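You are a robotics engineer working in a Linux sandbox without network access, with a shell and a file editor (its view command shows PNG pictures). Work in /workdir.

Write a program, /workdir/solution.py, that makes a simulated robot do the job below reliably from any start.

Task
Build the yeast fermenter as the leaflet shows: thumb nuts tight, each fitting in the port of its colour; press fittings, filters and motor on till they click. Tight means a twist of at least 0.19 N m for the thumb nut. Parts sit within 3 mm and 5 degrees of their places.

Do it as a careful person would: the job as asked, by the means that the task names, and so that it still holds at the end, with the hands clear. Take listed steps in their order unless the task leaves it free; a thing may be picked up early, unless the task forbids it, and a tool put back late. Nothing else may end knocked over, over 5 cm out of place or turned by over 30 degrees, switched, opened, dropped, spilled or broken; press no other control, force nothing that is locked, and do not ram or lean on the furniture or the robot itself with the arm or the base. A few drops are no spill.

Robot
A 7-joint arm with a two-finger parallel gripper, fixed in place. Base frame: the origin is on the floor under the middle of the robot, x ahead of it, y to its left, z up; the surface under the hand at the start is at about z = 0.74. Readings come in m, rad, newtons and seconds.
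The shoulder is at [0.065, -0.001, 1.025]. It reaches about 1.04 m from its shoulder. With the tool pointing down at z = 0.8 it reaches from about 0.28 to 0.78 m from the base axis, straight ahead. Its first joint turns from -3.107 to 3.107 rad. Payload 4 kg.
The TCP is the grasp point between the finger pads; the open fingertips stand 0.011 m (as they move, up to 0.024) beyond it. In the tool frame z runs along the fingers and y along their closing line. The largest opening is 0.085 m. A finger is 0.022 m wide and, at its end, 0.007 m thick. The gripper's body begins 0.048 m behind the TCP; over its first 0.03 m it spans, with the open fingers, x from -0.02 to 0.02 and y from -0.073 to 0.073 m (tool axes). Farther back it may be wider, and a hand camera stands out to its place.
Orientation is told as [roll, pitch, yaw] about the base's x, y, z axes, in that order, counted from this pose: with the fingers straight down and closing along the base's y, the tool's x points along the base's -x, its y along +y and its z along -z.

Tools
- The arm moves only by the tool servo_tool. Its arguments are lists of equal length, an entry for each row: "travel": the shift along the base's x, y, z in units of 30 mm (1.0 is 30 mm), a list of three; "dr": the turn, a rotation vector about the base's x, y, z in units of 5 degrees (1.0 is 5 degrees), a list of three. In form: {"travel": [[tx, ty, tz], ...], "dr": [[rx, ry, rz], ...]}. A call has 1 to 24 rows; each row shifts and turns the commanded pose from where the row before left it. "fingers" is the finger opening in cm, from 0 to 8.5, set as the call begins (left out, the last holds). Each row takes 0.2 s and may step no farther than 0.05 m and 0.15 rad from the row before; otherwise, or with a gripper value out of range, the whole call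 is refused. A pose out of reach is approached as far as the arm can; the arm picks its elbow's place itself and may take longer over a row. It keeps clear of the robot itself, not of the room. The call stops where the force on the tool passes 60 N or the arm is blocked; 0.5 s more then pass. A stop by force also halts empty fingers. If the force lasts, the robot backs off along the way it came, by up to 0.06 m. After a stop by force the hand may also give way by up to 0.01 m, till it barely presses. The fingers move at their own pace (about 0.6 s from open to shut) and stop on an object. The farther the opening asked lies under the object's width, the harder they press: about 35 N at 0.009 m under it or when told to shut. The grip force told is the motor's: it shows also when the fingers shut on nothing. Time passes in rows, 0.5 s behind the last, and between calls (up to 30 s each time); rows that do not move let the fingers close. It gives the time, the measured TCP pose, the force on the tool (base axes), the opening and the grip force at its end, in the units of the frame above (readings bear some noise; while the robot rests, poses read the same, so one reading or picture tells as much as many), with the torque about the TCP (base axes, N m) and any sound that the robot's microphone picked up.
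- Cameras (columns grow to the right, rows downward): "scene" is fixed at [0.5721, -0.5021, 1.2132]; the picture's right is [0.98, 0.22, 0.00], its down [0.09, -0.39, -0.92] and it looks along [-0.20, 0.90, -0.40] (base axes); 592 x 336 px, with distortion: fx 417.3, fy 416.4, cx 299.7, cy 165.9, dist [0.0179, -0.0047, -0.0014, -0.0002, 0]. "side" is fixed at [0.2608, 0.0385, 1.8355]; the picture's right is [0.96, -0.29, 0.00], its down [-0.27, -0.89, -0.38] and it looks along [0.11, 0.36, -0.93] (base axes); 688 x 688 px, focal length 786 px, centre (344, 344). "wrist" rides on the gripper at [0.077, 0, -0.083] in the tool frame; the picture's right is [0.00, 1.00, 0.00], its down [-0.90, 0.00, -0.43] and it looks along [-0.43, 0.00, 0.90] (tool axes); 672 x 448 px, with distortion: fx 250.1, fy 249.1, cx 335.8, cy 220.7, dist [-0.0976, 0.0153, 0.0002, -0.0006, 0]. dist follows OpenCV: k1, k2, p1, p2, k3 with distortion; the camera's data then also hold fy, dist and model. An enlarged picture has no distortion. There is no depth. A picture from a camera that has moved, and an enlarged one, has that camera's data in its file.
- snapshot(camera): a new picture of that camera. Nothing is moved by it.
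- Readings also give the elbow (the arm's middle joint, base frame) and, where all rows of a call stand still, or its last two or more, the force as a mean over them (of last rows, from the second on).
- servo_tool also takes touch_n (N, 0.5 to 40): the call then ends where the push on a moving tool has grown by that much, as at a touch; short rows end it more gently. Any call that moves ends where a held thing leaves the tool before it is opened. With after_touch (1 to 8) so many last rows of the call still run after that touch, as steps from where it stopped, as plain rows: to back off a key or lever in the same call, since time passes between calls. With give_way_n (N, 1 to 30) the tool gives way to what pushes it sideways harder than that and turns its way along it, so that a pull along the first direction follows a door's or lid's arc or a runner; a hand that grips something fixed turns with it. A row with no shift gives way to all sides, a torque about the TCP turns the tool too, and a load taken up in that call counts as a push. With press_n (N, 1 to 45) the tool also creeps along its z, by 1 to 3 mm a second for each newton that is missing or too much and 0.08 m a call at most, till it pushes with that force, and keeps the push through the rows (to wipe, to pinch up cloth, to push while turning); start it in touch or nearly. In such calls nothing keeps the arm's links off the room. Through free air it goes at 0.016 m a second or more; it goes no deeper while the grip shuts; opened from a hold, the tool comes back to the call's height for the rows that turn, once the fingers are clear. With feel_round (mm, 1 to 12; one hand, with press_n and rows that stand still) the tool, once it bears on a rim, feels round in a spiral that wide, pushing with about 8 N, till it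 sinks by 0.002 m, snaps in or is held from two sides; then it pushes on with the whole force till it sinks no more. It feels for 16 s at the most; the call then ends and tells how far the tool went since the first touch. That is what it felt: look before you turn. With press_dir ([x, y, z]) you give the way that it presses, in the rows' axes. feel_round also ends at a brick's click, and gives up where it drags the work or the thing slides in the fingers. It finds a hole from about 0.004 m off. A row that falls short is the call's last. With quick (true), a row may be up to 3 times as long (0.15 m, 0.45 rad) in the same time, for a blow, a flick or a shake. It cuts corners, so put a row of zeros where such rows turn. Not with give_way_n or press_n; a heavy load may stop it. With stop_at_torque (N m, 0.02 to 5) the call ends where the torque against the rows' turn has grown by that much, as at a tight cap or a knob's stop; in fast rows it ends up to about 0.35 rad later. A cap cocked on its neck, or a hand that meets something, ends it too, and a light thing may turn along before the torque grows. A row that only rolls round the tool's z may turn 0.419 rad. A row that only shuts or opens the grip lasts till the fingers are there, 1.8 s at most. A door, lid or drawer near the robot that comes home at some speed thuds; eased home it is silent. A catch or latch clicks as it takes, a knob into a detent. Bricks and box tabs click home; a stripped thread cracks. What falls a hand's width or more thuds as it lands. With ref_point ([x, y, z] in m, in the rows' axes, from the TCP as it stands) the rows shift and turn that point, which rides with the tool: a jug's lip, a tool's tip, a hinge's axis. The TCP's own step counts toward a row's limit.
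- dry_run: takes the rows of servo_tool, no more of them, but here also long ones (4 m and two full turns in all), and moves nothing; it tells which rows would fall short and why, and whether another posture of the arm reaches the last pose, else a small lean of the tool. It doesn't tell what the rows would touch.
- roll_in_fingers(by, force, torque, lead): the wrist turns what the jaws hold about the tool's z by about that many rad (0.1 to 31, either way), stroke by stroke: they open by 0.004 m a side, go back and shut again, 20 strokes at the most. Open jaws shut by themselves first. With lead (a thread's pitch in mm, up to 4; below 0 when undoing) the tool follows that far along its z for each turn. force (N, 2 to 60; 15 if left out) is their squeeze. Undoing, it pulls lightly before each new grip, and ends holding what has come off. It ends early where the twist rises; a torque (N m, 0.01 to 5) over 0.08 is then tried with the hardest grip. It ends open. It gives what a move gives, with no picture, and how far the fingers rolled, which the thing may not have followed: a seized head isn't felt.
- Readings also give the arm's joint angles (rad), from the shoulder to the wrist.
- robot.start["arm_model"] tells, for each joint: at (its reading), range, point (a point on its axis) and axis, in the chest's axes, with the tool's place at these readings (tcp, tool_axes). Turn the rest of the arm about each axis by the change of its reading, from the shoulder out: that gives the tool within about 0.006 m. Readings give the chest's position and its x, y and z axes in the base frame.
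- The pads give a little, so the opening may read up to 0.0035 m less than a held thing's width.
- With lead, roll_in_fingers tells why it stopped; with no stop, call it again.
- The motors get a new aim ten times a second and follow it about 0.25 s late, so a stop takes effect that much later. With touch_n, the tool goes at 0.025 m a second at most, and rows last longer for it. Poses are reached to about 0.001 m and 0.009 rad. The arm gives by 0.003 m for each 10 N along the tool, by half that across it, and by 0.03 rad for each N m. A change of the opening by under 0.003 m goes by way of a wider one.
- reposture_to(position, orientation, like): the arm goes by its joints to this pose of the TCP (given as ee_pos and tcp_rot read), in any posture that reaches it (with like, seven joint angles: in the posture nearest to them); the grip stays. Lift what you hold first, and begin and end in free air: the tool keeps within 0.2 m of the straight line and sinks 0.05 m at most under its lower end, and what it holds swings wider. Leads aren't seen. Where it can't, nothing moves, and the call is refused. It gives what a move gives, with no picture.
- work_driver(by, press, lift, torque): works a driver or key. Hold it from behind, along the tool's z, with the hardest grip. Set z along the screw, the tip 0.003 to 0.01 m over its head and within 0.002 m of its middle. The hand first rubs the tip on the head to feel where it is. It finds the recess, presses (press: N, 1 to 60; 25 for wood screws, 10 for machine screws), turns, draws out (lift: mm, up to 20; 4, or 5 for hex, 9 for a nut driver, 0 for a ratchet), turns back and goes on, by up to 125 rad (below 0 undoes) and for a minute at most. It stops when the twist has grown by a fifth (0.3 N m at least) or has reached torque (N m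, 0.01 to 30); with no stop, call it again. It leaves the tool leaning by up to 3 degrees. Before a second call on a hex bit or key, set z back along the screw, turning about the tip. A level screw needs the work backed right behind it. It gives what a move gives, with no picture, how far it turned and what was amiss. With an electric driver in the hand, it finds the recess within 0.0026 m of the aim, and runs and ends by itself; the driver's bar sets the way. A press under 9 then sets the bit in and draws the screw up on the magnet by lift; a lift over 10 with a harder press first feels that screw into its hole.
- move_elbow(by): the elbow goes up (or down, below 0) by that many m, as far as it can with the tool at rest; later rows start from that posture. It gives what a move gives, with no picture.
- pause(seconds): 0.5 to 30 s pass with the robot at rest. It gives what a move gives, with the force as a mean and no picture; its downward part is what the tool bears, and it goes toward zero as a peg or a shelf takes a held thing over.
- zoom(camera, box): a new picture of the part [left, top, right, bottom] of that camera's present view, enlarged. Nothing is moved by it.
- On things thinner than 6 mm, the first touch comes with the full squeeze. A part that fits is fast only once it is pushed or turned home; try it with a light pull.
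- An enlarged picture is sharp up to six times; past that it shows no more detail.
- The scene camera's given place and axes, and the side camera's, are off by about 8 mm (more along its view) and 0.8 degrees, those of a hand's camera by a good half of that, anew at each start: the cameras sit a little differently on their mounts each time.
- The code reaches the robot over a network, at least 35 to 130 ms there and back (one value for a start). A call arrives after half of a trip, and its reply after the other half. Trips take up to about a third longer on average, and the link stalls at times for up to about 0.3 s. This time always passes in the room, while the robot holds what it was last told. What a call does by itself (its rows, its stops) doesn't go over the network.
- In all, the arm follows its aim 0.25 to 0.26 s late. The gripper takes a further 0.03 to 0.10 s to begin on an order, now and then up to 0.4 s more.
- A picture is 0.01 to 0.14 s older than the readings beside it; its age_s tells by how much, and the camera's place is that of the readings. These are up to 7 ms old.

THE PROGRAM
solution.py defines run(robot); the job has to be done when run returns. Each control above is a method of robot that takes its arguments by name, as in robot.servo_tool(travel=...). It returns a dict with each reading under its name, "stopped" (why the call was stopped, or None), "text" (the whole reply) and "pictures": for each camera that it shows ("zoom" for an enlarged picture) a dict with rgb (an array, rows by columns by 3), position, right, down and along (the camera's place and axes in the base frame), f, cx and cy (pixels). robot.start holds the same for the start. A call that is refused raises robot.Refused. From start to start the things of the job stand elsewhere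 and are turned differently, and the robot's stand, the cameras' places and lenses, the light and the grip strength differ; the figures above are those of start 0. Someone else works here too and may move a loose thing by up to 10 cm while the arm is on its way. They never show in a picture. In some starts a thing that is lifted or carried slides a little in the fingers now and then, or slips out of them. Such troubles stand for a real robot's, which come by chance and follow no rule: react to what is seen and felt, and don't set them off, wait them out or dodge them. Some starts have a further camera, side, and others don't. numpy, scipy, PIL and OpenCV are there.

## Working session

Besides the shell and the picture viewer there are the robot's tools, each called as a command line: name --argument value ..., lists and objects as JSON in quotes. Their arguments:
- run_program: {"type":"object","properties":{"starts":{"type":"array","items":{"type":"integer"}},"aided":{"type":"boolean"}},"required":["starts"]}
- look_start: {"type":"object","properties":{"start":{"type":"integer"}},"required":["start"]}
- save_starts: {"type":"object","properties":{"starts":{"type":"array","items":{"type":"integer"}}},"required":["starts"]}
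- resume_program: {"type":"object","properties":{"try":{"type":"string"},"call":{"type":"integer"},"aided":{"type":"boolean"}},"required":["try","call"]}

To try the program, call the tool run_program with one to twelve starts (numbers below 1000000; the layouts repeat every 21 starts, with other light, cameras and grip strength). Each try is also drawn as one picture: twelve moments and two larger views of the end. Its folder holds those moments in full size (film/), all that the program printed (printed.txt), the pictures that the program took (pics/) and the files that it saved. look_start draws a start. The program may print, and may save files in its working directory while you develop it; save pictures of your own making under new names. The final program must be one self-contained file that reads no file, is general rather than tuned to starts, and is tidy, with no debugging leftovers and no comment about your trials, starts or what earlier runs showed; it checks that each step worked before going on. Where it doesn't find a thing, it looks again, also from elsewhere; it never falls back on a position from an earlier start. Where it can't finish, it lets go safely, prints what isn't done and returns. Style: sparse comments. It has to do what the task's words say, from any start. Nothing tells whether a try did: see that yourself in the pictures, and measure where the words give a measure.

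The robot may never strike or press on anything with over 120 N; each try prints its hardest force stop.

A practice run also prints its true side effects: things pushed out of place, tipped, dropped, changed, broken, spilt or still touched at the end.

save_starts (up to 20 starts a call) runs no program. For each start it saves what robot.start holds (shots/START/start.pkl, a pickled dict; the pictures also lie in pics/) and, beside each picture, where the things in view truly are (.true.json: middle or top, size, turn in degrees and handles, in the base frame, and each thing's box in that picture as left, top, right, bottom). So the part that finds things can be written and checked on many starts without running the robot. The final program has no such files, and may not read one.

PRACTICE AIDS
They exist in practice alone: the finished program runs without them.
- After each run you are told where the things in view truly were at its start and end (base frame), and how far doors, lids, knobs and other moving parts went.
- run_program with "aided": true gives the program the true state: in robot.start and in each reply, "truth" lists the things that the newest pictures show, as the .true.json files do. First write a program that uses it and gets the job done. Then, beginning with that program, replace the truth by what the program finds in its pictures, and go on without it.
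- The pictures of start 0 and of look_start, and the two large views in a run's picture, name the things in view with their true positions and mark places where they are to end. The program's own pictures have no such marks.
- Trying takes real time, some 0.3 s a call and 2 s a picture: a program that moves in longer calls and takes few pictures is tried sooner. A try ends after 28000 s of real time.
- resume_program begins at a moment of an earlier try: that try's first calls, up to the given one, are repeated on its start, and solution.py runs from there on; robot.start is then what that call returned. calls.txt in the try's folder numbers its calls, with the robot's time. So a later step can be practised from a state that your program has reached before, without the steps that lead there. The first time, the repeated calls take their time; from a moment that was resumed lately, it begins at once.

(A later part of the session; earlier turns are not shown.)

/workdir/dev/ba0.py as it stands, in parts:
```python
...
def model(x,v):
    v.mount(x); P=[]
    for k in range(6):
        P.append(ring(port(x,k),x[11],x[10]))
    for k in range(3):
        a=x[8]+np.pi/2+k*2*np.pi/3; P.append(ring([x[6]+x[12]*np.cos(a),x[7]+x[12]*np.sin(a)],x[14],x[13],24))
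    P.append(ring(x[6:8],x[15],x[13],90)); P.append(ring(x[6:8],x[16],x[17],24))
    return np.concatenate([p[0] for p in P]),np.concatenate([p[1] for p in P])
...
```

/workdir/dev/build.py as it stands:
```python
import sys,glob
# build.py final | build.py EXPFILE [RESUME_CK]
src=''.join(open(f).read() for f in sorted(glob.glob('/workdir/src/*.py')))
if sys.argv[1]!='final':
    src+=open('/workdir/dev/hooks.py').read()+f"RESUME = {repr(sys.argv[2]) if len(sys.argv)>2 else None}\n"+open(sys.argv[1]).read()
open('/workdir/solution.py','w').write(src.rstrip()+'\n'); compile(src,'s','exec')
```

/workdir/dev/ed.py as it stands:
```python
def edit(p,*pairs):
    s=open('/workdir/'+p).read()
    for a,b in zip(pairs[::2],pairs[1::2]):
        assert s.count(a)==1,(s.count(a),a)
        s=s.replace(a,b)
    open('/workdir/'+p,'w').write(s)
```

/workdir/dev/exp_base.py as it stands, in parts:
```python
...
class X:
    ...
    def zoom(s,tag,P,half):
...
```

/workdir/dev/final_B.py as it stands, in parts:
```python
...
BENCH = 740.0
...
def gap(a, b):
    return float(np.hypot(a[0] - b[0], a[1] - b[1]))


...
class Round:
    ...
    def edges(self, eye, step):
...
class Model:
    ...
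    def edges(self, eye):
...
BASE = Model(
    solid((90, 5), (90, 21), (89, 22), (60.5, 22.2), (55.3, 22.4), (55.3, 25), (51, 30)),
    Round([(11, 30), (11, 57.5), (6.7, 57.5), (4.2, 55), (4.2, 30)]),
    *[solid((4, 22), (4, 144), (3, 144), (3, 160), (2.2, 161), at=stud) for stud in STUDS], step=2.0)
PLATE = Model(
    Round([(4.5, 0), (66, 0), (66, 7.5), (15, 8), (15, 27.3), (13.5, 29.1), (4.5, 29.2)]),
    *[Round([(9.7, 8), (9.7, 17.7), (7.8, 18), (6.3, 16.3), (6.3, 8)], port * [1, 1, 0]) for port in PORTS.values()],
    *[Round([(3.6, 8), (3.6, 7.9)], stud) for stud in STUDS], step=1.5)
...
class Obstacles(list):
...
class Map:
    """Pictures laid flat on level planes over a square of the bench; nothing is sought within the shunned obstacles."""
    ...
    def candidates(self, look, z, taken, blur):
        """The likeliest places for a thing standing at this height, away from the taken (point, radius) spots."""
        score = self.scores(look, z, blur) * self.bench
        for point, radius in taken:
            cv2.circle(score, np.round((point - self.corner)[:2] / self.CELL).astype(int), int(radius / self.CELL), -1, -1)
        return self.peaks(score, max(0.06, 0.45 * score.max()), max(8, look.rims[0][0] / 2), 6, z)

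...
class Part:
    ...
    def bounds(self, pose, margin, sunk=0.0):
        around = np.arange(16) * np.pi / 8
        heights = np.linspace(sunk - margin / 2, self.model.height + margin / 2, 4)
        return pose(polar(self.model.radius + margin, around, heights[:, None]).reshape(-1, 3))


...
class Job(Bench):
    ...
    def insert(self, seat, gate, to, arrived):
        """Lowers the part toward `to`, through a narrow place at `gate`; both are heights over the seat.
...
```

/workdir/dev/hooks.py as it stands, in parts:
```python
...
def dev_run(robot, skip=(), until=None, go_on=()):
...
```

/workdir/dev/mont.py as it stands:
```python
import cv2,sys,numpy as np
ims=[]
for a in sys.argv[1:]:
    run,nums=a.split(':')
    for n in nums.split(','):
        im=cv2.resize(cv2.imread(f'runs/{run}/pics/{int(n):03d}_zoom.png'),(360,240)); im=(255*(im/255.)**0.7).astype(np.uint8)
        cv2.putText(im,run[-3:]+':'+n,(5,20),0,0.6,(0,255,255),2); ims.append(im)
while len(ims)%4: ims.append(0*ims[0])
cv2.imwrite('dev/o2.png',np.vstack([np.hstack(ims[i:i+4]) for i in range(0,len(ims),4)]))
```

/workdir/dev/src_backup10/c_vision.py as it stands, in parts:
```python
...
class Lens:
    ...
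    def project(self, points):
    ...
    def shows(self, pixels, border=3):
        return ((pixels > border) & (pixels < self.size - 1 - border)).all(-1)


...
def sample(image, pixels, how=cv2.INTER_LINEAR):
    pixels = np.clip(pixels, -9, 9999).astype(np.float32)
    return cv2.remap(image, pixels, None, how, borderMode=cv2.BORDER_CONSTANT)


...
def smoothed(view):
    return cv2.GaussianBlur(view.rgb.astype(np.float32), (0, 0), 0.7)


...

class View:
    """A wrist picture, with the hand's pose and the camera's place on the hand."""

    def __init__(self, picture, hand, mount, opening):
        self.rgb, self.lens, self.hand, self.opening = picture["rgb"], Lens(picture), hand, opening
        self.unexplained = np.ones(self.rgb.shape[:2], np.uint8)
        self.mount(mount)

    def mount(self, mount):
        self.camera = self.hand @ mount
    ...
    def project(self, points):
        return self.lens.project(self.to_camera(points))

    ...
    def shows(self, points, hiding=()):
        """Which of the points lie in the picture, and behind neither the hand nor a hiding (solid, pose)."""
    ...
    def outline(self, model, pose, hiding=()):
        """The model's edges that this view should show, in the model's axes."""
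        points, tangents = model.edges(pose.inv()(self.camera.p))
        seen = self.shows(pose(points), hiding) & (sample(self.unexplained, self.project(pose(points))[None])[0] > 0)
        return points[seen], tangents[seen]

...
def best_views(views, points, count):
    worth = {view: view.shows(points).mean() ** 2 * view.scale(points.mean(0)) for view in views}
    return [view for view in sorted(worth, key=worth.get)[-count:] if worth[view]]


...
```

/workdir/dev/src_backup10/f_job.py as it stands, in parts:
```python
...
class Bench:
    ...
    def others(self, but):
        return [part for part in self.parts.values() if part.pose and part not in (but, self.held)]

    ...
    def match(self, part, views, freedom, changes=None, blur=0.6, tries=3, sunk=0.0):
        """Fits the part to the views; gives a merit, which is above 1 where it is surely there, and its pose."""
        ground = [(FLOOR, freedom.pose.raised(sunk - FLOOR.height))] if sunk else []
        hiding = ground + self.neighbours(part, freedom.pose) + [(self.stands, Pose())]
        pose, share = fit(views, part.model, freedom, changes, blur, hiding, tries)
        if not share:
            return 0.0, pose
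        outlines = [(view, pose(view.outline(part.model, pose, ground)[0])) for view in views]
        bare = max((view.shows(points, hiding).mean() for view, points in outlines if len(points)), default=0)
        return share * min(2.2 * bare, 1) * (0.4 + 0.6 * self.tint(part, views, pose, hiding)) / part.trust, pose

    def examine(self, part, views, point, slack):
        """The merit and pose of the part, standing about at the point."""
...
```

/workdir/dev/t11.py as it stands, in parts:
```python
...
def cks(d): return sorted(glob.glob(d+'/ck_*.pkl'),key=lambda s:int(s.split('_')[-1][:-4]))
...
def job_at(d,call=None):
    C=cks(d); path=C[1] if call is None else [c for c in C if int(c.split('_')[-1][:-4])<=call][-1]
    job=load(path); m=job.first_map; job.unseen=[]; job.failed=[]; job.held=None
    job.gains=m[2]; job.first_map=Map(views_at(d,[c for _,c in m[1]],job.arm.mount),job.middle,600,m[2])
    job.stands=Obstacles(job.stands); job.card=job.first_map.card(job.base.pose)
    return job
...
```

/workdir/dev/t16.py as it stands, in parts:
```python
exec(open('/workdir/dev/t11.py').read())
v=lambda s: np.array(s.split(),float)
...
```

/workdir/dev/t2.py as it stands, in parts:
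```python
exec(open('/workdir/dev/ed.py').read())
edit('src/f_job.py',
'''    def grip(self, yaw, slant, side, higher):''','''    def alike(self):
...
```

```bash
cd /workdir && cat dev/data.py && cat > dev/exp16.py <<'E'
def run(robot):
    dev_run(robot, until="finding the parts")
E
python3 - <<'E'
# where did searches (16 survey pictures in a row) happen in the final-build batches?
import glob,re
for d in sorted(glob.glob('runs/028_*')+glob.glob('runs/030_*')):
    n=sorted(int(f.split('/')[-1].split('_')[0]) for f in glob.glob(d+'/pics/*_zoom.png'))
    s=set(n); pairs=[k for k in n if k+1 in s]
    starts=[k for k in pairs if not any(0<k-j<8 for j in pairs) and sum(0<=j-k<30 for j in pairs)>=7]
    print(d[5:], [(k,[j for j in n if j<k][-4:]) for k in starts if k>10])
E
```

```text
import pickle, glob, sys, time, os
exec(''.join(open(f).read() for f in sorted(glob.glob('/workdir/src/*.py'))))
np.set_printoptions(precision=2, suppress=True, linewidth=200)
def records(path):
    out = []
    with open(path + '/views.pkl', 'rb') as f:
        while True:
            try: out.append(pickle.load(f))
            except EOFError: return out
def mkview(r, mount=None):
    c, pic, p, R, op, mp, mR = r
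    pic = dict(pic, rgb=cv2.imdecode(pic['rgb'], 1))
    v = View(pic, Pose(p, R), mount or Pose(mp, mR), op); v.call = c; v.rgb = pic['rgb']
    return v
def overlay(v, model, pose, hiding=(), im=None):
    if im is None: im = (255*(v.rgb/255.)**0.8).astype(np.uint8)[...,::-1].copy()
    P, T = v.outline(model, pose, hiding)
    if len(P):
        sc = v.scale(pose(P.mean(0))); px, n, w = v.snap(pose(P), T@pose.R.T, max(1.2, 0.3*sc)); uv = v.project(pose(P))
        ok = (abs(((uv-px)*n).sum(1)) < 0.9*max(1, 0.3*sc)) & (w > 0.4)
        for u, o in zip(uv, ok): cv2.circle(im, tuple(np.round(u*16).astype(int)), 10, (255,255,0) if o else (255,0,255), -1, cv2.LINE_AA, 4)
    return im
sys.path.insert(0, '/workdir/dev')
from mont import mont
S11 = [1,3,5,7,8,10,11,14,15,16,19,20]
def load11(s):
    r=records(f'runs/011_start{s}'); tr=pickle.load(open(f'runs/011_start{s}/truth.pkl','rb'))
    m=Pose(*pickle.load(open('dev/M11.pkl','rb'))[s])
    return r,tr,m
028_start136 [(171, [146, 155, 156, 160])]
028_start137 []
028_start138 [(197, [174, 182, 183, 186])]
028_start139 []
028_start140 []
028_start141 []
028_start142 [(99, [68, 76, 83, 86]), (241, [229, 232, 234, 237])]
028_start143 [(142, [113, 122, 129, 132]), (260, [250, 253, 255, 257])]
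028_start144 [(455, [428, 435, 442, 445])]
028_start145 [(167, [155, 158, 160, 162])]
028_start146 [(95, [64, 72, 79, 82]), (254, [224, 233, 240, 243])]
028_start147 []
030_start148 [(143, [133, 135, 137, 140])]
030_start149 []
030_start150 [(161, [151, 153, 155, 157]), (513, [488, 495, 500, 503])]
030_start151 [(399, [390, 392, 394, 396])]
030_start152 [(451, [439, 441, 443, 447])]
030_start153 []
030_start154 []
030_start155 []
030_start156 []
030_start157 []
030_start158 [(58, [47, 50, 52, 55]), (229, [219, 221, 224, 226])]
030_start159 []
```

```bash
cd /workdir && mv dev/mont.py dev/pics.py && ls dev/__pycache__; grep -ho 'mont([^)]*)' dev/*.py | head -5; cat > dev/mont.py <<'E'
import cv2, numpy as np
def mont(ims, cols=3, size=(480, 320), out='/workdir/dev/o.png'):
    ims = [cv2.resize(cv2.imread(im) if isinstance(im, str) else im, size) for im in ims]
    while len(ims) % cols: ims.append(0 * ims[0])
    cv2.imwrite(out, np.vstack([np.hstack(ims[i:i + cols]) for i in range(0, len(ims), cols)]))
E
python3 dev/pics.py 028_start142:229,232,234,237 028_start143:250,253,255,257 028_start145:155,158,160,162 030_start148:133,135,137,140 030_start158:47,50,52,55,219,221,224,226
```

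```text
mont([cv2.cvtColor(l[2]['rgb'],cv2.COLOR_RGB2BGR)
mont(ims,3,'/workdir/dev/m1.png',1.0)ls: cannot access 'dev/__pycache__': No such file or directory
```

View /workdir/dev/o2.png

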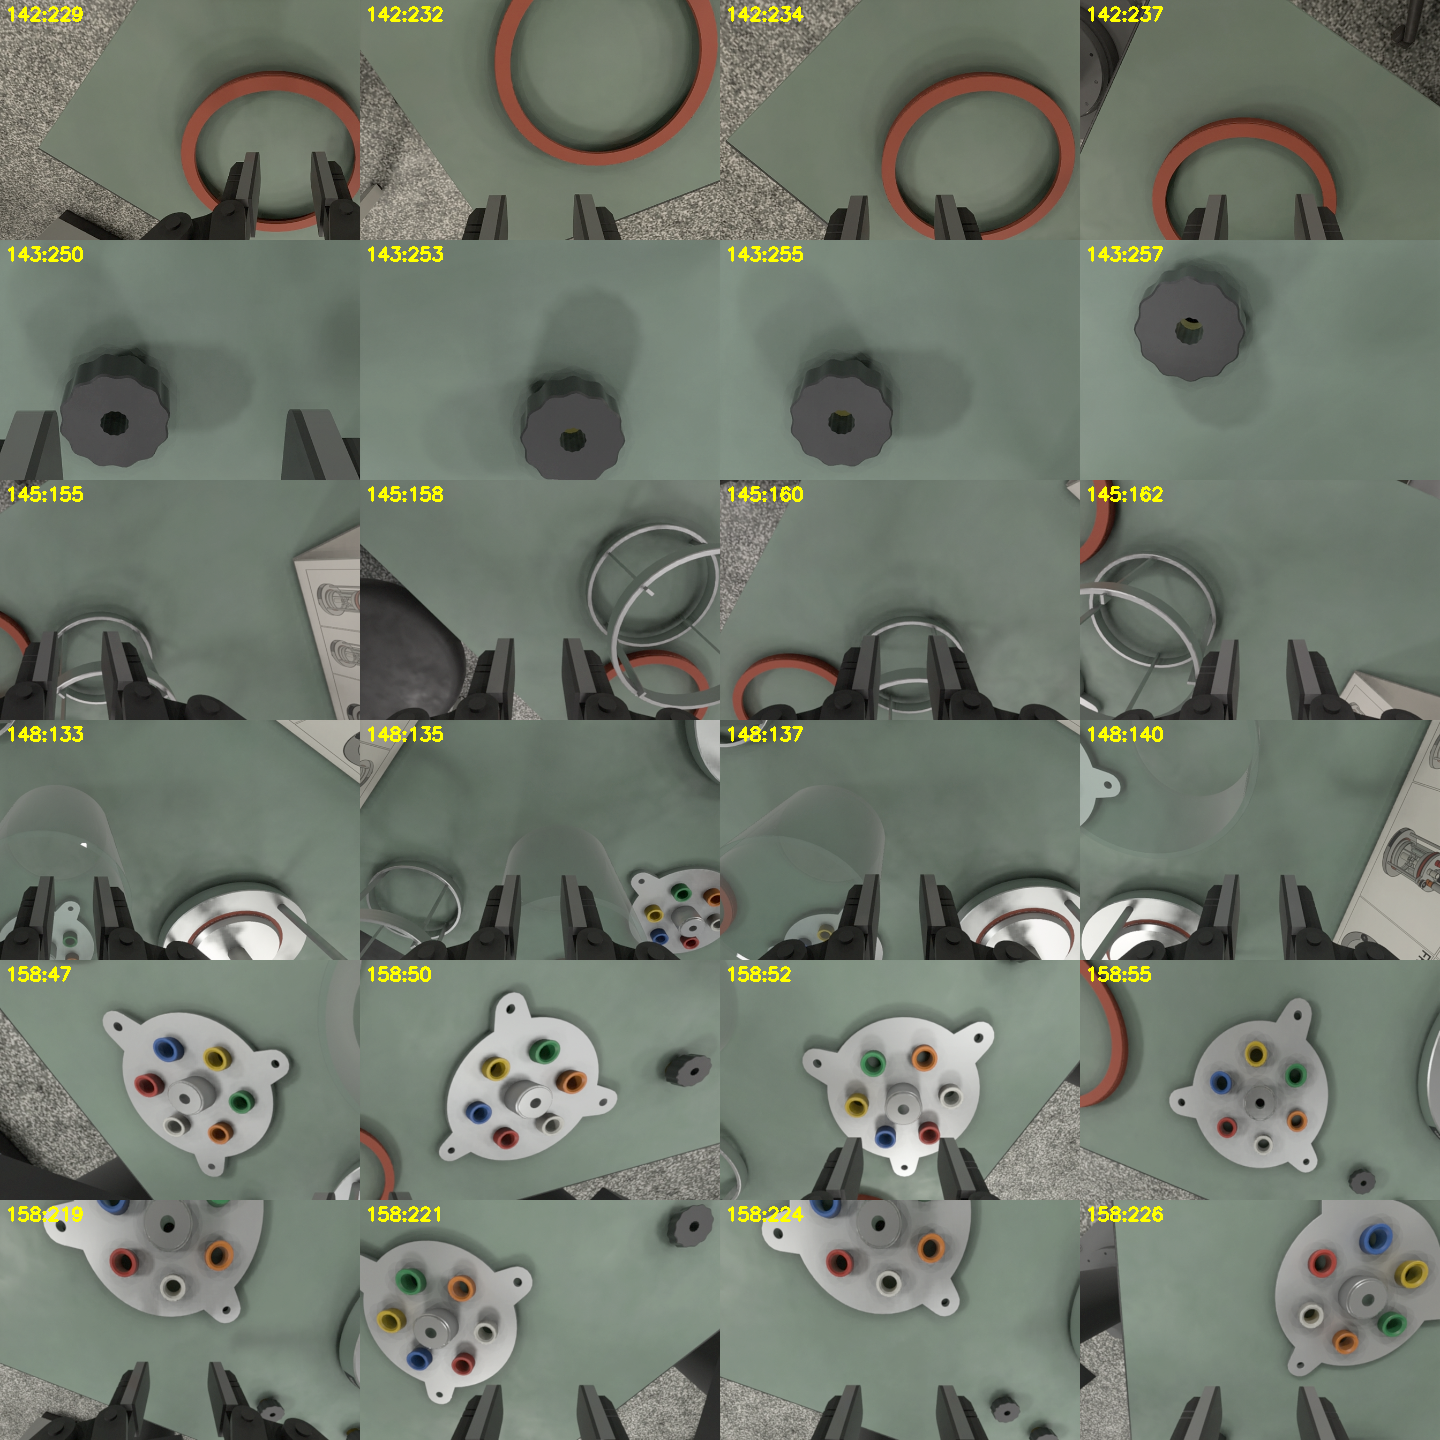

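```bash
cd /workdir && cat > dev/mont.py <<'E'
import cv2, numpy as np
def mont(ims, cols=3, out='/workdir/dev/o.png', scale=1.0):
    ims = [cv2.imread(im) if isinstance(im, str) else im for im in ims]
    size = (int(ims[0].shape[1] * scale), int(ims[0].shape[0] * scale))
    ims = [cv2.resize(im, size) for im in ims]
    while len(ims) % cols: ims.append(0 * ims[0])
    cv2.imwrite(out, np.vstack([np.hstack(ims[i:i + cols]) for i in range(0, len(ims), cols)]))
E
python3 dev/build.py dev/exp16.py; nproc
```

```text
2
```

run_program --starts '[151,152,158]' --aided true

```text
start 151: the program ran to its end; ended at 97 s after 50 calls; force stops 0; side effects: none; picture: runs/031_start151/film.png
truly, at the start (base frame, m): stirrer shaft middle [0.548, 0.219, 0.811], turned -45.0 degrees; impeller middle [0.46, 0.085, 0.755], turned -43.0 degrees; impeller middle [0.518, 0.031, 0.755], turned -43.0 degrees; spacer sleeve middle [0.562, -0.01, 0.762], turned -43.0 degrees; glass cylinder middle [0.332, 0.566, 0.8], turned -21.0 degrees; baffle cage middle [0.197, 0.666, 0.79], turned -123.0 degrees; rim gasket middle [0.059, 0.502, 0.746], turned 140.0 degrees; head plate middle [0.222, 0.381, 0.754], turned -46.0 degrees; thumb nut middle [0.358, 0.224, 0.748], turned 51.0 degrees; thumb nut middle [0.416, 0.164, 0.748], turned 44.0 degrees; thumb nut middle [0.363, 0.143, 0.748], turned -121.0 degrees; acidity probe middle [0.685, 0.21, 0.829], turned -47.0 degrees; oxygen probe middle [0.719, 0.174, 0.829], turned -47.0 degrees; temperature probe middle [0.753, 0.137, 0.829], turned -47.0 degrees; sparger tube middle [0.788, 0.101, 0.829], turned -47.0 degrees; condenser middle [0.587, 0.18, 0.792], turned -45.0 degrees
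truly, at the end (base frame, m): stirrer shaft middle [0.548, 0.219, 0.811], turned -45.0 degrees; impeller middle [0.46, 0.085, 0.755], turned -43.0 degrees; impeller middle [0.518, 0.031, 0.755], turned -43.0 degrees; spacer sleeve middle [0.562, -0.01, 0.762], turned -43.0 degrees; glass cylinder middle [0.332, 0.566, 0.8], turned -21.0 degrees; baffle cage middle [0.197, 0.666, 0.79], turned -123.0 degrees; rim gasket middle [0.059, 0.502, 0.746], turned 140.0 degrees; head plate middle [0.222, 0.381, 0.754], turned -46.0 degrees; thumb nut middle [0.358, 0.224, 0.748], turned 51.0 degrees; thumb nut middle [0.416, 0.164, 0.748], turned 44.0 degrees; thumb nut middle [0.363, 0.143, 0.748], turned -121.0 degrees; acidity probe middle [0.685, 0.21, 0.829], turned -47.0 degrees; oxygen probe middle [0.719, 0.174, 0.829], turned -47.0 degrees; temperature probe middle [0.753, 0.137, 0.829], turned -47.0 degrees; sparger tube middle [0.788, 0.101, 0.829], turned -47.0 degrees; condenser middle [0.587, 0.18, 0.792], turned -45.0 degrees
END 110s cpu 28 []

start 152: the program ran to its end; ended at 97 s after 52 calls; force stops 0; side effects: none; picture: runs/031_start152/film.png
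truly, at the start (base frame, m): stirrer shaft middle [0.479, -0.315, 0.811], turned -93.0 degrees; impeller middle [0.376, -0.275, 0.755], turned -89.0 degrees; impeller middle [0.378, -0.355, 0.755], turned -89.0 degrees; spacer sleeve middle [0.379, -0.415, 0.762], turned -89.0 degrees; glass cylinder middle [0.573, 0.094, 0.8], turned 77.0 degrees; baffle cage middle [0.579, 0.269, 0.79], turned 66.0 degrees; rim gasket middle [0.395, 0.332, 0.746], turned -32.0 degrees; head plate middle [0.368, 0.131, 0.754], turned -98.0 degrees; thumb nut middle [0.303, -0.04, 0.748], turned -101.0 degrees; thumb nut middle [0.285, -0.355, 0.748], turned -56.0 degrees; thumb nut middle [0.331, -0.144, 0.748], turned -2.0 degrees; acidity probe middle [0.58, -0.289, 0.829], turned -85.0 degrees; oxygen probe middle [0.584, -0.339, 0.829], turned -85.0 degrees; temperature probe middle [0.588, -0.389, 0.829], turned -85.0 degrees; sparger tube middle [0.593, -0.439, 0.829], turned -85.0 degrees; condenser middle [0.476, -0.37, 0.792], turned -93.0 degrees
truly, at the end (base frame, m): stirrer shaft middle [0.479, -0.315, 0.811], turned -93.0 degrees; impeller middle [0.376, -0.275, 0.755], turned -89.0 degrees; impeller middle [0.378, -0.355, 0.755], turned -89.0 degrees; spacer sleeve middle [0.379, -0.415, 0.762], turned -89.0 degrees; glass cylinder middle [0.573, 0.094, 0.8], turned 77.0 degrees; baffle cage middle [0.579, 0.269, 0.79], turned 66.0 degrees; rim gasket middle [0.395, 0.332, 0.746], turned -32.0 degrees; head plate middle [0.368, 0.131, 0.754], turned -98.0 degrees; thumb nut middle [0.303, -0.04, 0.748], turned -101.0 degrees; thumb nut middle [0.285, -0.355, 0.748], turned -56.0 degrees; thumb nut middle [0.331, -0.144, 0.748], turned -2.0 degrees; acidity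 probe middle [0.58, -0.289, 0.829], turned -85.0 degrees; oxygen probe middle [0.584, -0.339, 0.829], turned -85.0 degrees; temperature probe middle [0.588, -0.389, 0.829], turned -85.0 degrees; sparger tube middle [0.593, -0.439, 0.829], turned -85.0 degrees; condenser middle [0.476, -0.37, 0.792], turned -93.0 degrees
END 106s cpu 26 []

start 158: the program ran to its end; ended at 96 s after 54 calls; force stops 0; side effects: none; picture: runs/031_start158/film.png
truly, at the start (base frame, m): stirrer shaft middle [0.602, 0.245, 0.811], turned -40.0 degrees; impeller middle [0.509, 0.182, 0.755], turned -49.0 degrees; impeller middle [0.562, 0.122, 0.755], turned -49.0 degrees; spacer sleeve middle [0.602, 0.077, 0.762], turned -49.0 degrees; glass cylinder middle [0.367, 0.582, 0.8], turned 46.0 degrees; baffle cage middle [0.223, 0.675, 0.79], turned 42.0 degrees; rim gasket middle [0.061, 0.561, 0.746], turned 111.0 degrees; head plate middle [0.224, 0.45, 0.754], turned -45.0 degrees; thumb nut middle [0.4, 0.248, 0.748], turned -107.0 degrees; thumb nut middle [0.328, 0.272, 0.748], turned -93.0 degrees; thumb nut middle [0.293, 0.329, 0.748], turned 76.0 degrees; acidity probe middle [0.692, 0.315, 0.829], turned -28.0 degrees; oxygen probe middle [0.737, 0.291, 0.829], turned -28.0 degrees; temperature probe middle [0.781, 0.268, 0.829], turned -28.0 degrees; sparger tube middle [0.825, 0.245, 0.829], turned -28.0 degrees; condenser middle [0.645, 0.21, 0.792], turned -40.0 degrees
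truly, at the end (base frame, m): stirrer shaft middle [0.602, 0.245, 0.811], turned -40.0 degrees; impeller middle [0.509, 0.182, 0.755], turned -49.0 degrees; impeller middle [0.562, 0.122, 0.755], turned -49.0 degrees; spacer sleeve middle [0.602, 0.077, 0.762], turned -49.0 degrees; glass cylinder middle [0.367, 0.582, 0.8], turned 46.0 degrees; baffle cage middle [0.223, 0.675, 0.79], turned 42.0 degrees; rim gasket middle [0.061, 0.561, 0.746], turned 111.0 degrees; head plate middle [0.224, 0.45, 0.754], turned -45.0 degrees; thumb nut middle [0.4, 0.248, 0.748], turned -107.0 degrees; thumb nut middle [0.328, 0.272, 0.748], turned -93.0 degrees; thumb nut middle [0.293, 0.329, 0.748], turned 76.0 degrees; acidity probe middle [0.692, 0.315, 0.829], turned -28.0 degrees; oxygen probe middle [0.737, 0.291, 0.829], turned -28.0 degrees; temperature probe middle [0.781, 0.268, 0.829], turned -28.0 degrees; sparger tube middle [0.825, 0.245, 0.829], turned -28.0 degrees; condenser middle [0.645, 0.21, 0.792], turned -40.0 degrees
END 104s cpu 26 []
```

```bash
cd /workdir && cp dev/final_B.py solution.py; for s in 151 152 158; do echo == $s; grep -E 'examine plug|find plug|False' runs/031_start$s/log.txt; done; grep -E 'examine|find' runs/031_start158/log.txt | head -70
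```

```text
== 151
 examine plug 0.73 [768.65  94.8  750.  ]
 examine plug 0.62 [738.65 172.3  750.  ]
 examine plug 0.75 [558.65 -10.2  750.  ]
 examine plug 0.59 [917.4  -73.95 750.  ]
 examine plug 0.75 [342.4  738.55 750.  ]
 examine plug 0.96 [326.15 751.05 750.  ]
 examine plug 1.08 [649.9 109.8 740. ]
 examine plug 0.94 [561.15  -8.95 740.  ]
 find plug (True, (array([652.03, 109.93, 740.  ]), 0))
 examine plug 0.11 [625.37 141.32 750.  ]
 examine plug 0.73 [768.65  94.8  750.  ]
 examine plug 0.62 [738.65 172.3  750.  ]
 examine plug 0.59 [917.4  -73.95 750.  ]
 examine plug 0.75 [342.4  738.55 750.  ]
 examine plug 0.96 [326.15 751.05 750.  ]
 examine plug 1.25 [ 663.65 -245.2   750.  ]
 find plug (True, (array([ 662.01, -245.64,  750.  ]), 0))
== 152
 examine plug 1.17 [693.67 339.06 750.  ]
 examine plug 0.73 [ 376.17 -412.19  750.  ]
 examine plug 1.02 [259.92 329.06 750.  ]
 examine plug 1.27 [263.67 400.31 750.  ]
 find plug (True, (array([263.94, 401.06, 750.  ]), 0))
 examine plug 0.18 [ 472.91 -424.42  750.  ]
 examine plug 1.17 [693.67 339.06 750.  ]
 examine plug 1.02 [259.92 329.06 750.  ]
 examine plug 1.27 [263.67 400.31 750.  ]
 find plug (True, (array([263.94, 401.06, 750.  ]), 0))
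== 158
 find yellow probe (False, None)
 find sparger (False, None)
 examine plug 1.34 [686.91 174.53 750.  ]
 find plug (True, (array([687.01, 174.85, 750.  ]), 0))
== 0 finding the parts
 examine base 1.48 [453.03 402.28 740.  ]
 find base (True, (array([452.21, 395.95, 740.  ]), -45))
 examine head plate 1.40 [216.91 443.28 740.  ]
 find head plate (True, (array([218.8 , 442.42, 740.  ]), -45))
 examine base 1.61 [453.16 395.78 740.  ]
 find base (True, (array([452.99, 395.89, 740.  ]), -45))
 examine gasket 2.89 [ 63.16 560.78 740.  ]
 find gasket (True, (array([ 61.19, 561.49, 740.  ]), 0))
 examine cage 1.54 [223.16 674.53 740.  ]
 find cage (True, (array([223.19, 674.99, 740.  ]), 42))
 examine glass 1.19 [366.91 580.78 740.  ]
 examine glass 0.44 [349.41 693.28 740.  ]
 find glass (True, (array([367.4 , 582.03, 740.  ]), 0))
 examine motor 1.55 [600.66 -60.47 740.  ]
 find motor (True, (array([600.18, -59.42, 740.  ]), 0))
 examine yellow probe 0.35 [744.41 269.53 762.  ]
 examine yellow probe 0.43 [753.16 240.78 762.  ]
 examine yellow probe 0.33 [751.91 267.03 762.  ]
 examine yellow probe 0.42 [763.16 250.78 762.  ]
 find yellow probe (False, None)
 examine green probe 1.66 [735.66 290.78 762.  ]
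 find green probe (True, (array([736.68, 291.33, 762.  ]), 0))
 examine red probe 1.64 [691.91 314.53 762.  ]
 find red probe (True, (array([692.37, 314.48, 762.  ]), 0))
 examine sparger 0.34 [605.66  47.03 752.  ]
 find sparger (False, None)
 examine orange filter 1.36 [668.16   0.78 748.  ]
 find orange filter (True, (array([667.56,   1.97, 748.  ]), 0))
 examine blue filter 1.27 [631.91  43.28 748.  ]
 find blue filter (True, (array([630.98,  43.38, 748.  ]), 0))
 examine lower impeller 1.40 [561.91 122.03 748.  ]
 find lower impeller (True, (array([561.75, 121.75, 748.  ]), 11))
 examine upper impeller 1.44 [508.16 182.03 748.  ]
 find upper impeller (True, (array([508.97, 181.7 , 748.  ]), 11))
 examine plug 1.34 [686.91 174.53 750.  ]
 find plug (True, (array([687.01, 174.85, 750.  ]), 0))
 examine spacer 1.54 [600.66  77.03 748.  ]
 find spacer (True, (array([601.22,  76.91, 748.  ]), 0))
 examine condenser 1.22 [644.41 209.53 750.  ]
 find condenser (True, (array([644.94, 210.28, 750.  ]), 0))
 examine shaft 1.56 [603.16 245.78 744.  ]
 find shaft (True, (array([602.55, 245.35, 744.  ]), 0))
 examine nut 1 1.98 [400.66 247.03 740.  ]
 find nut 1 (True, (array([400.6 , 247.19, 740.  ]), 0))
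 examine nut 2 2.00 [293.16 328.28 740.  ]
 find nut 2 (True, (array([293.21, 328.35, 740.  ]), 0))
 examine nut 3 1.96 [328.16 272.03 740.  ]
 find nut 3 (True, (array([327.83, 271.91, 740.  ]), 0))
 examine yellow probe 1.24 [781.   268.17 762.  ]
 find yellow probe (True, (array([781.  , 268.05, 762.  ]), 0))
 examine sparger 1.27 [825.32 245.01 752.  ]
 examine sparger 0.34 [605.66  47.03 752.  ]
 find sparger (True, (array([825.37, 244.93, 752.  ]), 0))
```

```bash
cd /workdir && cat > dev/t17.py <<'E'
import cv2,numpy as np,sys,glob
sys.path.insert(0,'dev')
from mont import mont
def mottled(rgb):
    grey=cv2.GaussianBlur(rgb.astype(np.float32),(0,0),0.7)[...,1]
    c=np.sqrt(np.maximum(cv2.cornerMinEigenVal(grey,7),0))
    return cv2.erode(np.uint8(cv2.blur(np.float32(c>1.0),(21,21))>0.9),np.ones((1,1),np.uint8)),c
F=[f'runs/030_start151/pics/{n:03d}_zoom.png' for n in (374,382,390,366)]
F+=sorted(glob.glob('runs/031_start151/pics/*zoom.png'))[2:18:4]+sorted(glob.glob('runs/031_start152/pics/*zoom.png'))[3:18:4]
ims=[]
for f in F:
    im=cv2.imread(f); m,c=mottled(im); print(f,np.percentile(c[m>0],[5,50,95]).round(1) if m.any() else None,np.median(c[m==0]).round(2))
    im=(255*(im/255.)**.7).astype(np.uint8); im[m>0,2]=255; ims.append(im)
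mont(ims,3,scale=0.75)
E
python3 dev/t17.py
```

```text
runs/030_start151/pics/374_zoom.png [ 2.2  5.6 11. ] 0.39
runs/030_start151/pics/382_zoom.png [ 2.6  6.8 13.2] 0.43
runs/030_start151/pics/390_zoom.png [ 2.2  5.2 10.4] 0.38
runs/030_start151/pics/366_zoom.png [ 3.  14.8 20.2] 0.47
runs/031_start151/pics/008_zoom.png [ 1.2  3.2 12.3] 0.49
runs/031_start151/pics/015_zoom.png [ 2.   7.6 16.5] 0.48
runs/031_start151/pics/022_zoom.png [ 9.4 14.7 20.1] 0.52
runs/031_start151/pics/029_zoom.png [ 1.4  5.  14.3] 0.49
runs/031_start152/pics/009_zoom.png [12.  18.  23.8] 0.5
runs/031_start152/pics/016_zoom.png [ 1.3  9.6 27.8] 0.46
runs/031_start152/pics/023_zoom.png [ 1.3  4.3 17.2] 0.5
runs/031_start152/pics/030_zoom.png [ 8.3 17.  23.6] 0.56
```

View /workdir/dev/o.png

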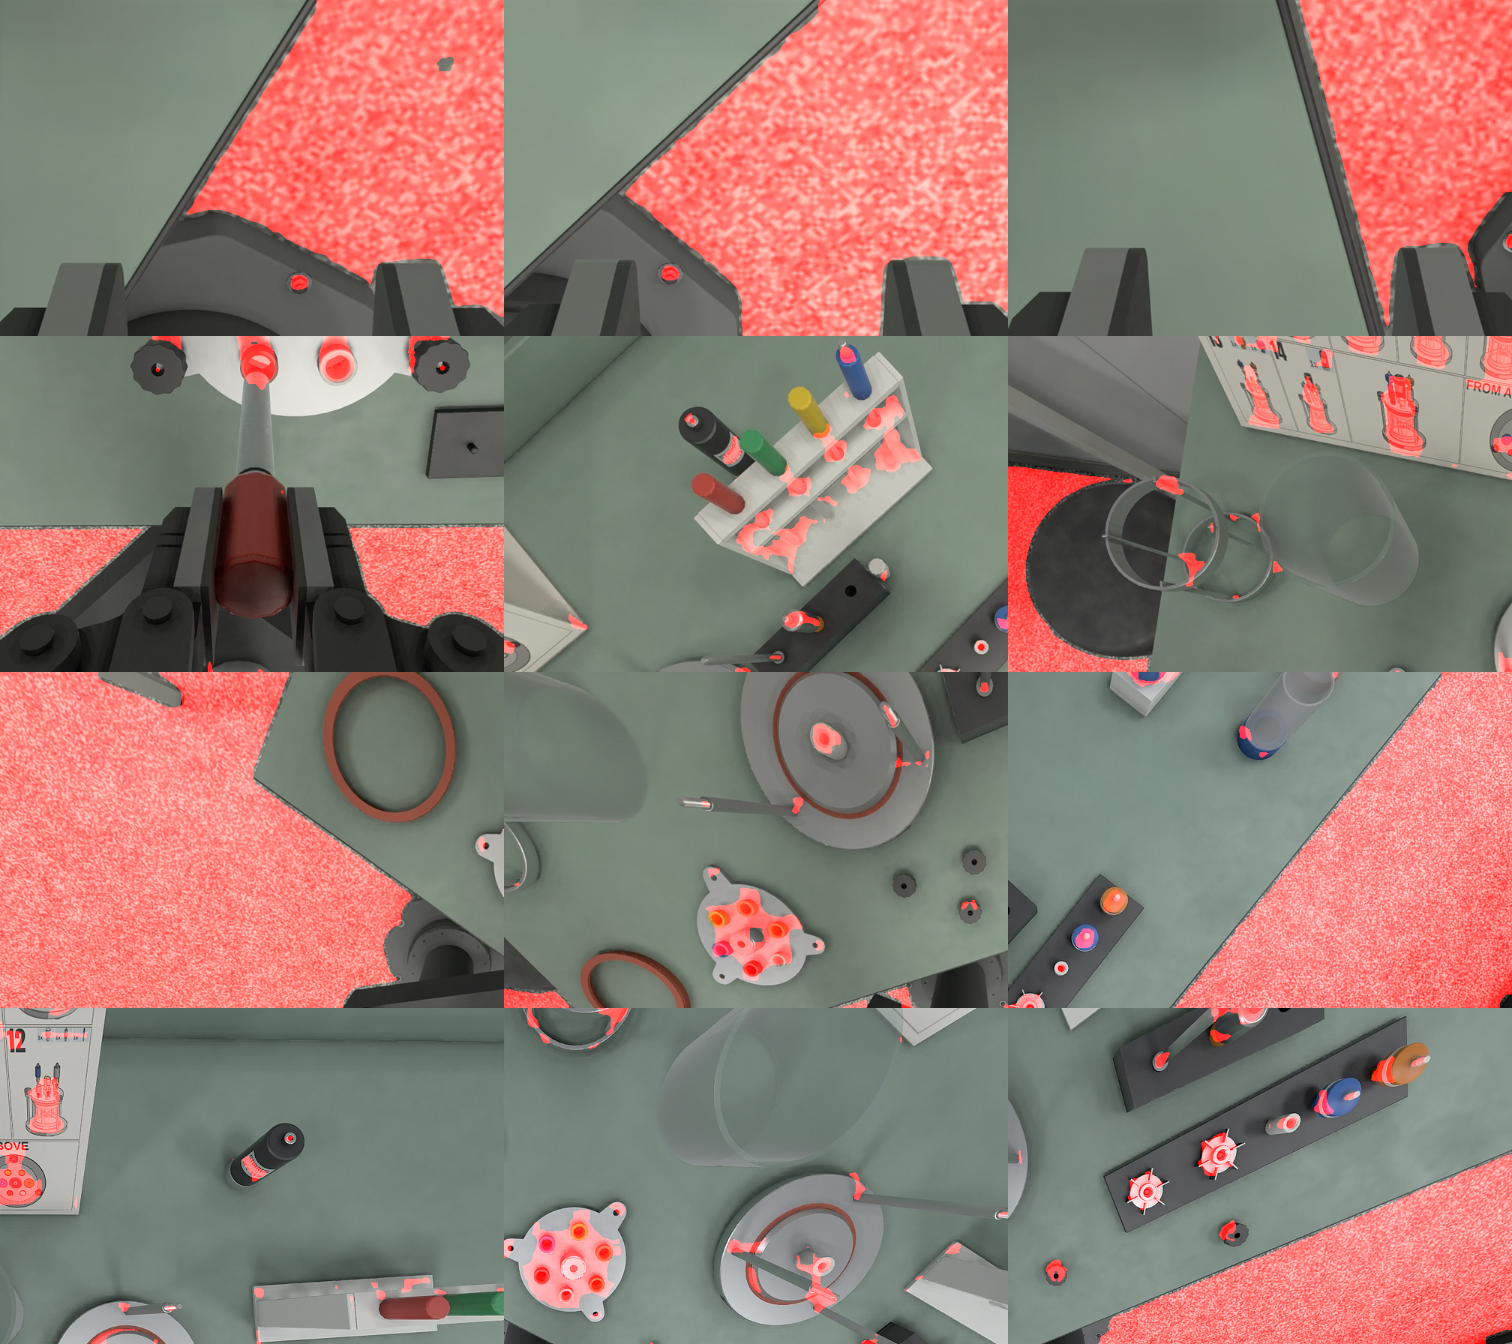

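```bash
cd /workdir && python3 - <<'E'
import sys; sys.path.insert(0,'dev')
from ed import edit
edit('src/c_vision.py','''class View:
''','''@lru_cache(maxsize=24)
def mottled(view):
    """Wide speckled areas, such as the floor, in which any outline would seem to find its edges."""
    corners = np.float32(cv2.cornerMinEigenVal(smoothed(view)[..., 1], 7) > 4)
    return cv2.morphologyEx(np.uint8(cv2.blur(corners, (21, 21)) > 0.75), cv2.MORPH_OPEN,
                            cv2.getStructuringElement(cv2.MORPH_ELLIPSE, (81, 81)), borderValue=0)


class View:
''')
E
cat > dev/t18.py <<'E'
exec(open('/workdir/dev/t11.py').read())
D=sorted(os.path.dirname(f) for f in glob.glob('runs/0[23]*/views.pkl'))
D=[d for d in D if len(cks(d))>1 and cks(d)[0].endswith('ck_0.pkl')]
seen=set(); out=[]
for d in D[::-1][int(sys.argv[1])::2]:
    try: job=job_at(d)
    except Exception as e: print(d,'skip',repr(e)[:60]); continue
    V=job.first_map.views; worst=[]
    noise=np.median([np.sqrt(np.percentile(cv2.cornerMinEigenVal(smoothed(v)[...,1],7),30)) for v in V[:8]])
    t=time.time(); cover=np.mean([mottled(v).mean() for v in V]); t=(time.time()-t)/len(V)
    for p in job.parts.values():
        if not p.pose: continue
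        for v in best_views(V,p.bounds(p.pose,0,p.sunk),3):
            P=p.pose(v.outline(p.model,p.pose)[0])
            if len(P) and (m:=sample(mottled(v),v.project(P)[None]).mean())>0.02: worst.append((p.name,round(float(m),2)))
    print(d[5:],f'noise {noise:.2f} cover {cover:.2f} {t*1000:.0f}ms',worst,flush=True)
E
(python3 dev/t18.py 0 > /tmp/a.txt & python3 dev/t18.py 1 > /tmp/b.txt; wait); cat /tmp/a.txt /tmp/b.txt
```

```text
029_start147 noise 0.45 cover 0.15 65ms []
029_start140 noise 0.44 cover 0.12 89ms []
029_start128 noise 0.45 cover 0.19 93ms []
029_start110 noise 0.43 cover 0.13 46ms [('plug', 0.85)]
027_start8 noise 0.43 cover 0.12 92ms []
027_start4 noise 0.42 cover 0.17 111ms []
027_start11 noise 0.46 cover 0.20 76ms [('motor', 0.03)]
026_start9 noise 0.47 cover 0.12 65ms []
026_start4 noise 0.42 cover 0.17 57ms [('plug', 0.06), ('plug', 0.75)]
026_start2 noise 0.43 cover 0.20 78ms []
026_start1 noise 0.42 cover 0.12 89ms []
025_start134 noise 0.43 cover 0.12 79ms []
025_start130 noise 0.40 cover 0.17 69ms []
025_start128 noise 0.45 cover 0.19 51ms []
025_start124 noise 0.44 cover 0.16 42ms []
023_start109 noise 0.42 cover 0.16 55ms []
023_start107 noise 0.42 cover 0.19 72ms []
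023_start105 noise 0.41 cover 0.15 71ms []
023_start100 noise 0.42 cover 0.16 80ms [('nut 3', 0.23)]
runs/020_start1 skip TypeError("'NoneType' object is not subscriptable")
029_start143 noise 0.45 cover 0.16 65ms []
029_start135 noise 0.39 cover 0.12 73ms []
029_start126 noise 0.44 cover 0.15 42ms []
029_start100 noise 0.42 cover 0.16 71ms [('nut 3', 0.22), ('nut 3', 0.02)]
027_start6 noise 0.41 cover 0.15 56ms []
027_start12 noise 0.40 cover 0.13 62ms []
027_start10 noise 0.48 cover 0.20 91ms []
026_start8 noise 0.43 cover 0.12 48ms []
026_start3 noise 0.40 cover 0.15 48ms []
026_start132 noise 0.42 cover 0.16 45ms []
025_start135 noise 0.39 cover 0.12 73ms []
025_start133 noise 0.43 cover 0.14 114ms []
025_start129 noise 0.38 cover 0.15 126ms []
025_start126 noise 0.44 cover 0.15 65ms []
023_start111 noise 0.41 cover 0.15 47ms []
023_start108 noise 0.41 cover 0.15 58ms [('gasket', 0.02)]
023_start106 noise 0.43 cover 0.12 79ms []
023_start104 noise 0.42 cover 0.20 112ms []
runs/020_start5 skip TypeError("'NoneType' object is not subscriptable")
```

```bash
cd /workdir && python3 - <<'E'
import sys; sys.path.insert(0,'dev')
from ed import edit
edit('src/c_vision.py','''    return cv2.morphologyEx(np.uint8(cv2.blur(corners, (21, 21)) > 0.75), cv2.MORPH_OPEN,
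                            cv2.getStructuringElement(cv2.MORPH_ELLIPSE, (81, 81)), borderValue=0)
''','''    inside = cv2.distanceTransform(np.pad(np.uint8(cv2.blur(corners, (21, 21)) > 0.75), 1), cv2.DIST_L2, 5)[1:-1, 1:-1]
    return np.uint8(cv2.distanceTransform(np.uint8(inside < 40), cv2.DIST_L2, 5) < 37)
''')
edit('src/f_job.py','''        bare = max((view.shows(points, hiding).mean() for view, points in outlines if len(points)), default=0)
''','''        outlines = [(view, points) for view, points in outlines if len(points)]
        if not (part.placed or part.off) and any(sample(mottled(view), view.project(points)[None]).mean() > 0.4
                                                 for view, points in outlines):
            return 0.0, pose
        bare = max((view.shows(points, hiding).mean() for view, points in outlines), default=0)
''')
E
cat > dev/t19.py <<'E'
exec(open('/workdir/dev/t11.py').read())
D=sorted(os.path.dirname(f) for f in glob.glob('runs/0[23]*/views.pkl'))
D=[d for d in D if len(cks(d))>1 and cks(d)[0].endswith('ck_0.pkl') and '020_' not in d]
for d in D[::-1][int(sys.argv[1])::2]:
    job=job_at(d); V=job.first_map.views; job.stands=Obstacles(); lost=[]
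    chart=Map(V,job.middle,600,job.gains,job.card)
    for p in job.parts.values():
        if p.pose and not p.off and p.model not in (BASE,PLATE) and (m:=job.examine(p,V,p.pose.p,3.0)[0])<0.9: lost.append((p.name,round(float(m),2)))
    p=job.parts['plug']; was=p.pose.p; p.pose=None
    taken=[(o.pose.p,o.model.radius*(0.8 if o is job.plate else 1)+0.5*p.model.radius) for o in job.others(p)]
    C=sorted([(round(float(job.examine(p,V,q,3.0)[0]),2),int(gap(q,job.parts['condenser'].pose.p)),int(q[2]-BENCH)) for z in p.rests for q in chart.candidates(p.look,BENCH+z,taken,1.0)])[::-1]
    print(d[5:],lost,'was',int(gap(was,job.parts['condenser'].pose.p)),C[:4],flush=True)
E
(python3 dev/t19.py 0 > /tmp/a.txt & python3 dev/t19.py 1 > /tmp/b.txt; wait); cat /tmp/a.txt /tmp/b.txt
```

```text
029_start147 [] was 54 [(1.48, 54, 10), (0.84, 447, 0), (0.77, 58, 0), (0.75, 440, 0)]
029_start140 [] was 55 [(1.55, 55, 10), (0.76, 193, 0), (0.64, 59, 0), (0.59, 218, 0)]
029_start128 [] was 54 [(1.24, 54, 10), (0.78, 187, 0), (0.69, 144, 10), (0.66, 60, 0)]
029_start110 [('plug', 0.0)] was 808 [(1.35, 49, 0), (1.03, 741, 10), (0.75, 120, 10), (0.69, 638, 10)]
027_start8 [] was 55 [(1.45, 54, 10), (0.84, 57, 0)]
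027_start4 [] was 96 [(1.13, 94, 0), (0.91, 627, 10), (0.78, 585, 10), (0.7, 284, 10)]
027_start11 [] was 54 [(1.41, 53, 10), (0.82, 424, 0), (0.8, 57, 0), (0.74, 298, 0)]
026_start9 [] was 54 [(1.28, 55, 10), (0.99, 56, 0)]
026_start4 [('plug', 0.0)] was 429 [(1.05, 626, 10), (1.04, 94, 0), (0.84, 585, 10), (0.74, 164, 0)]
026_start2 [] was 54 [(1.53, 54, 10), (0.86, 187, 0), (0.75, 156, 0), (0.69, 57, 0)]
026_start1 [] was 55 [(1.44, 53, 10), (0.88, 188, 10), (0.85, 225, 0), (0.76, 183, 0)]
025_start134 [] was 55 [(1.45, 54, 10), (0.93, 56, 0)]
025_start130 [] was 96 [(1.07, 95, 0), (0.85, 469, 10), (0.82, 626, 10), (0.72, 153, 10)]
025_start128 [] was 55 [(1.47, 54, 10), (0.8, 188, 0), (0.66, 144, 10), (0.64, 57, 0)]
025_start124 [] was 54 [(1.41, 55, 10), (0.94, 487, 0), (0.7, 507, 0), (0.63, 56, 0)]
023_start109 [] was 96 [(1.14, 95, 0), (1.01, 627, 10), (0.76, 468, 10), (0.76, 201, 10)]
023_start107 [] was 55 [(1.53, 55, 10), (0.66, 429, 0), (0.66, 192, 0), (0.64, 157, 0)]
023_start105 [] was 55 [(1.46, 54, 10), (1.34, 537, 0), (1.12, 530, 0), (1.07, 447, 0)]
023_start100 [] was 55 [(1.39, 54, 10), (0.58, 356, 0), (0.58, 58, 0), (0.53, 184, 0)]
029_start143 [] was 54 [(1.53, 55, 10), (1.21, 533, 0), (1.17, 444, 0), (1.17, 439, 0)]
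029_start135 [] was 55 [(1.26, 54, 10), (0.84, 57, 0)]
029_start126 [] was 55 [(1.33, 54, 10), (1.27, 536, 0), (0.98, 440, 0), (0.97, 446, 0)]
029_start100 [] was 55 [(1.4, 54, 10), (0.65, 656, 0), (0.57, 65, 0), (0.55, 53, 0)]
027_start6 [] was 98 [(1.33, 550, 10), (1.26, 466, 10), (1.15, 96, 0), (1.05, 550, 10)]
027_start12 [] was 55 [(1.4, 54, 10), (0.7, 57, 0)]
027_start10 [] was 54 [(1.5, 54, 10), (1.2, 510, 0), (0.96, 422, 0), (0.89, 57, 0)]
026_start8 [] was 55 [(1.45, 54, 10), (0.79, 55, 0)]
026_start3 [] was 71 [(1.35, 71, 0), (0.95, 417, 10), (0.93, 500, 10), (0.78, 475, 10)]
026_start132 [] was 98 [(1.45, 552, 10), (1.28, 96, 0), (1.17, 551, 10), (1.1, 466, 10)]
025_start135 [] was 54 [(1.24, 54, 10), (0.84, 57, 0)]
025_start133 [] was 55 [(1.51, 55, 10), (0.67, 416, 0), (0.67, 57, 0), (0.61, 409, 0)]
025_start129 [] was 71 [(1.09, 71, 0), (0.82, 198, 10), (0.74, 500, 10), (0.74, 413, 10)]
025_start126 [] was 54 [(1.45, 53, 10), (1.29, 536, 0), (0.99, 445, 0), (0.94, 446, 0)]
023_start111 [] was 98 [(1.16, 96, 0), (1.06, 551, 10), (1.01, 463, 10), (0.81, 414, 10)]
023_start108 [] was 71 [(1.41, 503, 10), (1.25, 71, 0), (1.21, 415, 10), (1.17, 417, 10)]
023_start106 [] was 55 [(1.31, 54, 10), (0.72, 56, 0)]
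023_start104 [] was 54 [(1.51, 54, 10), (1.15, 546, 0), (0.84, 482, 0), (0.81, 547, 0)]
```

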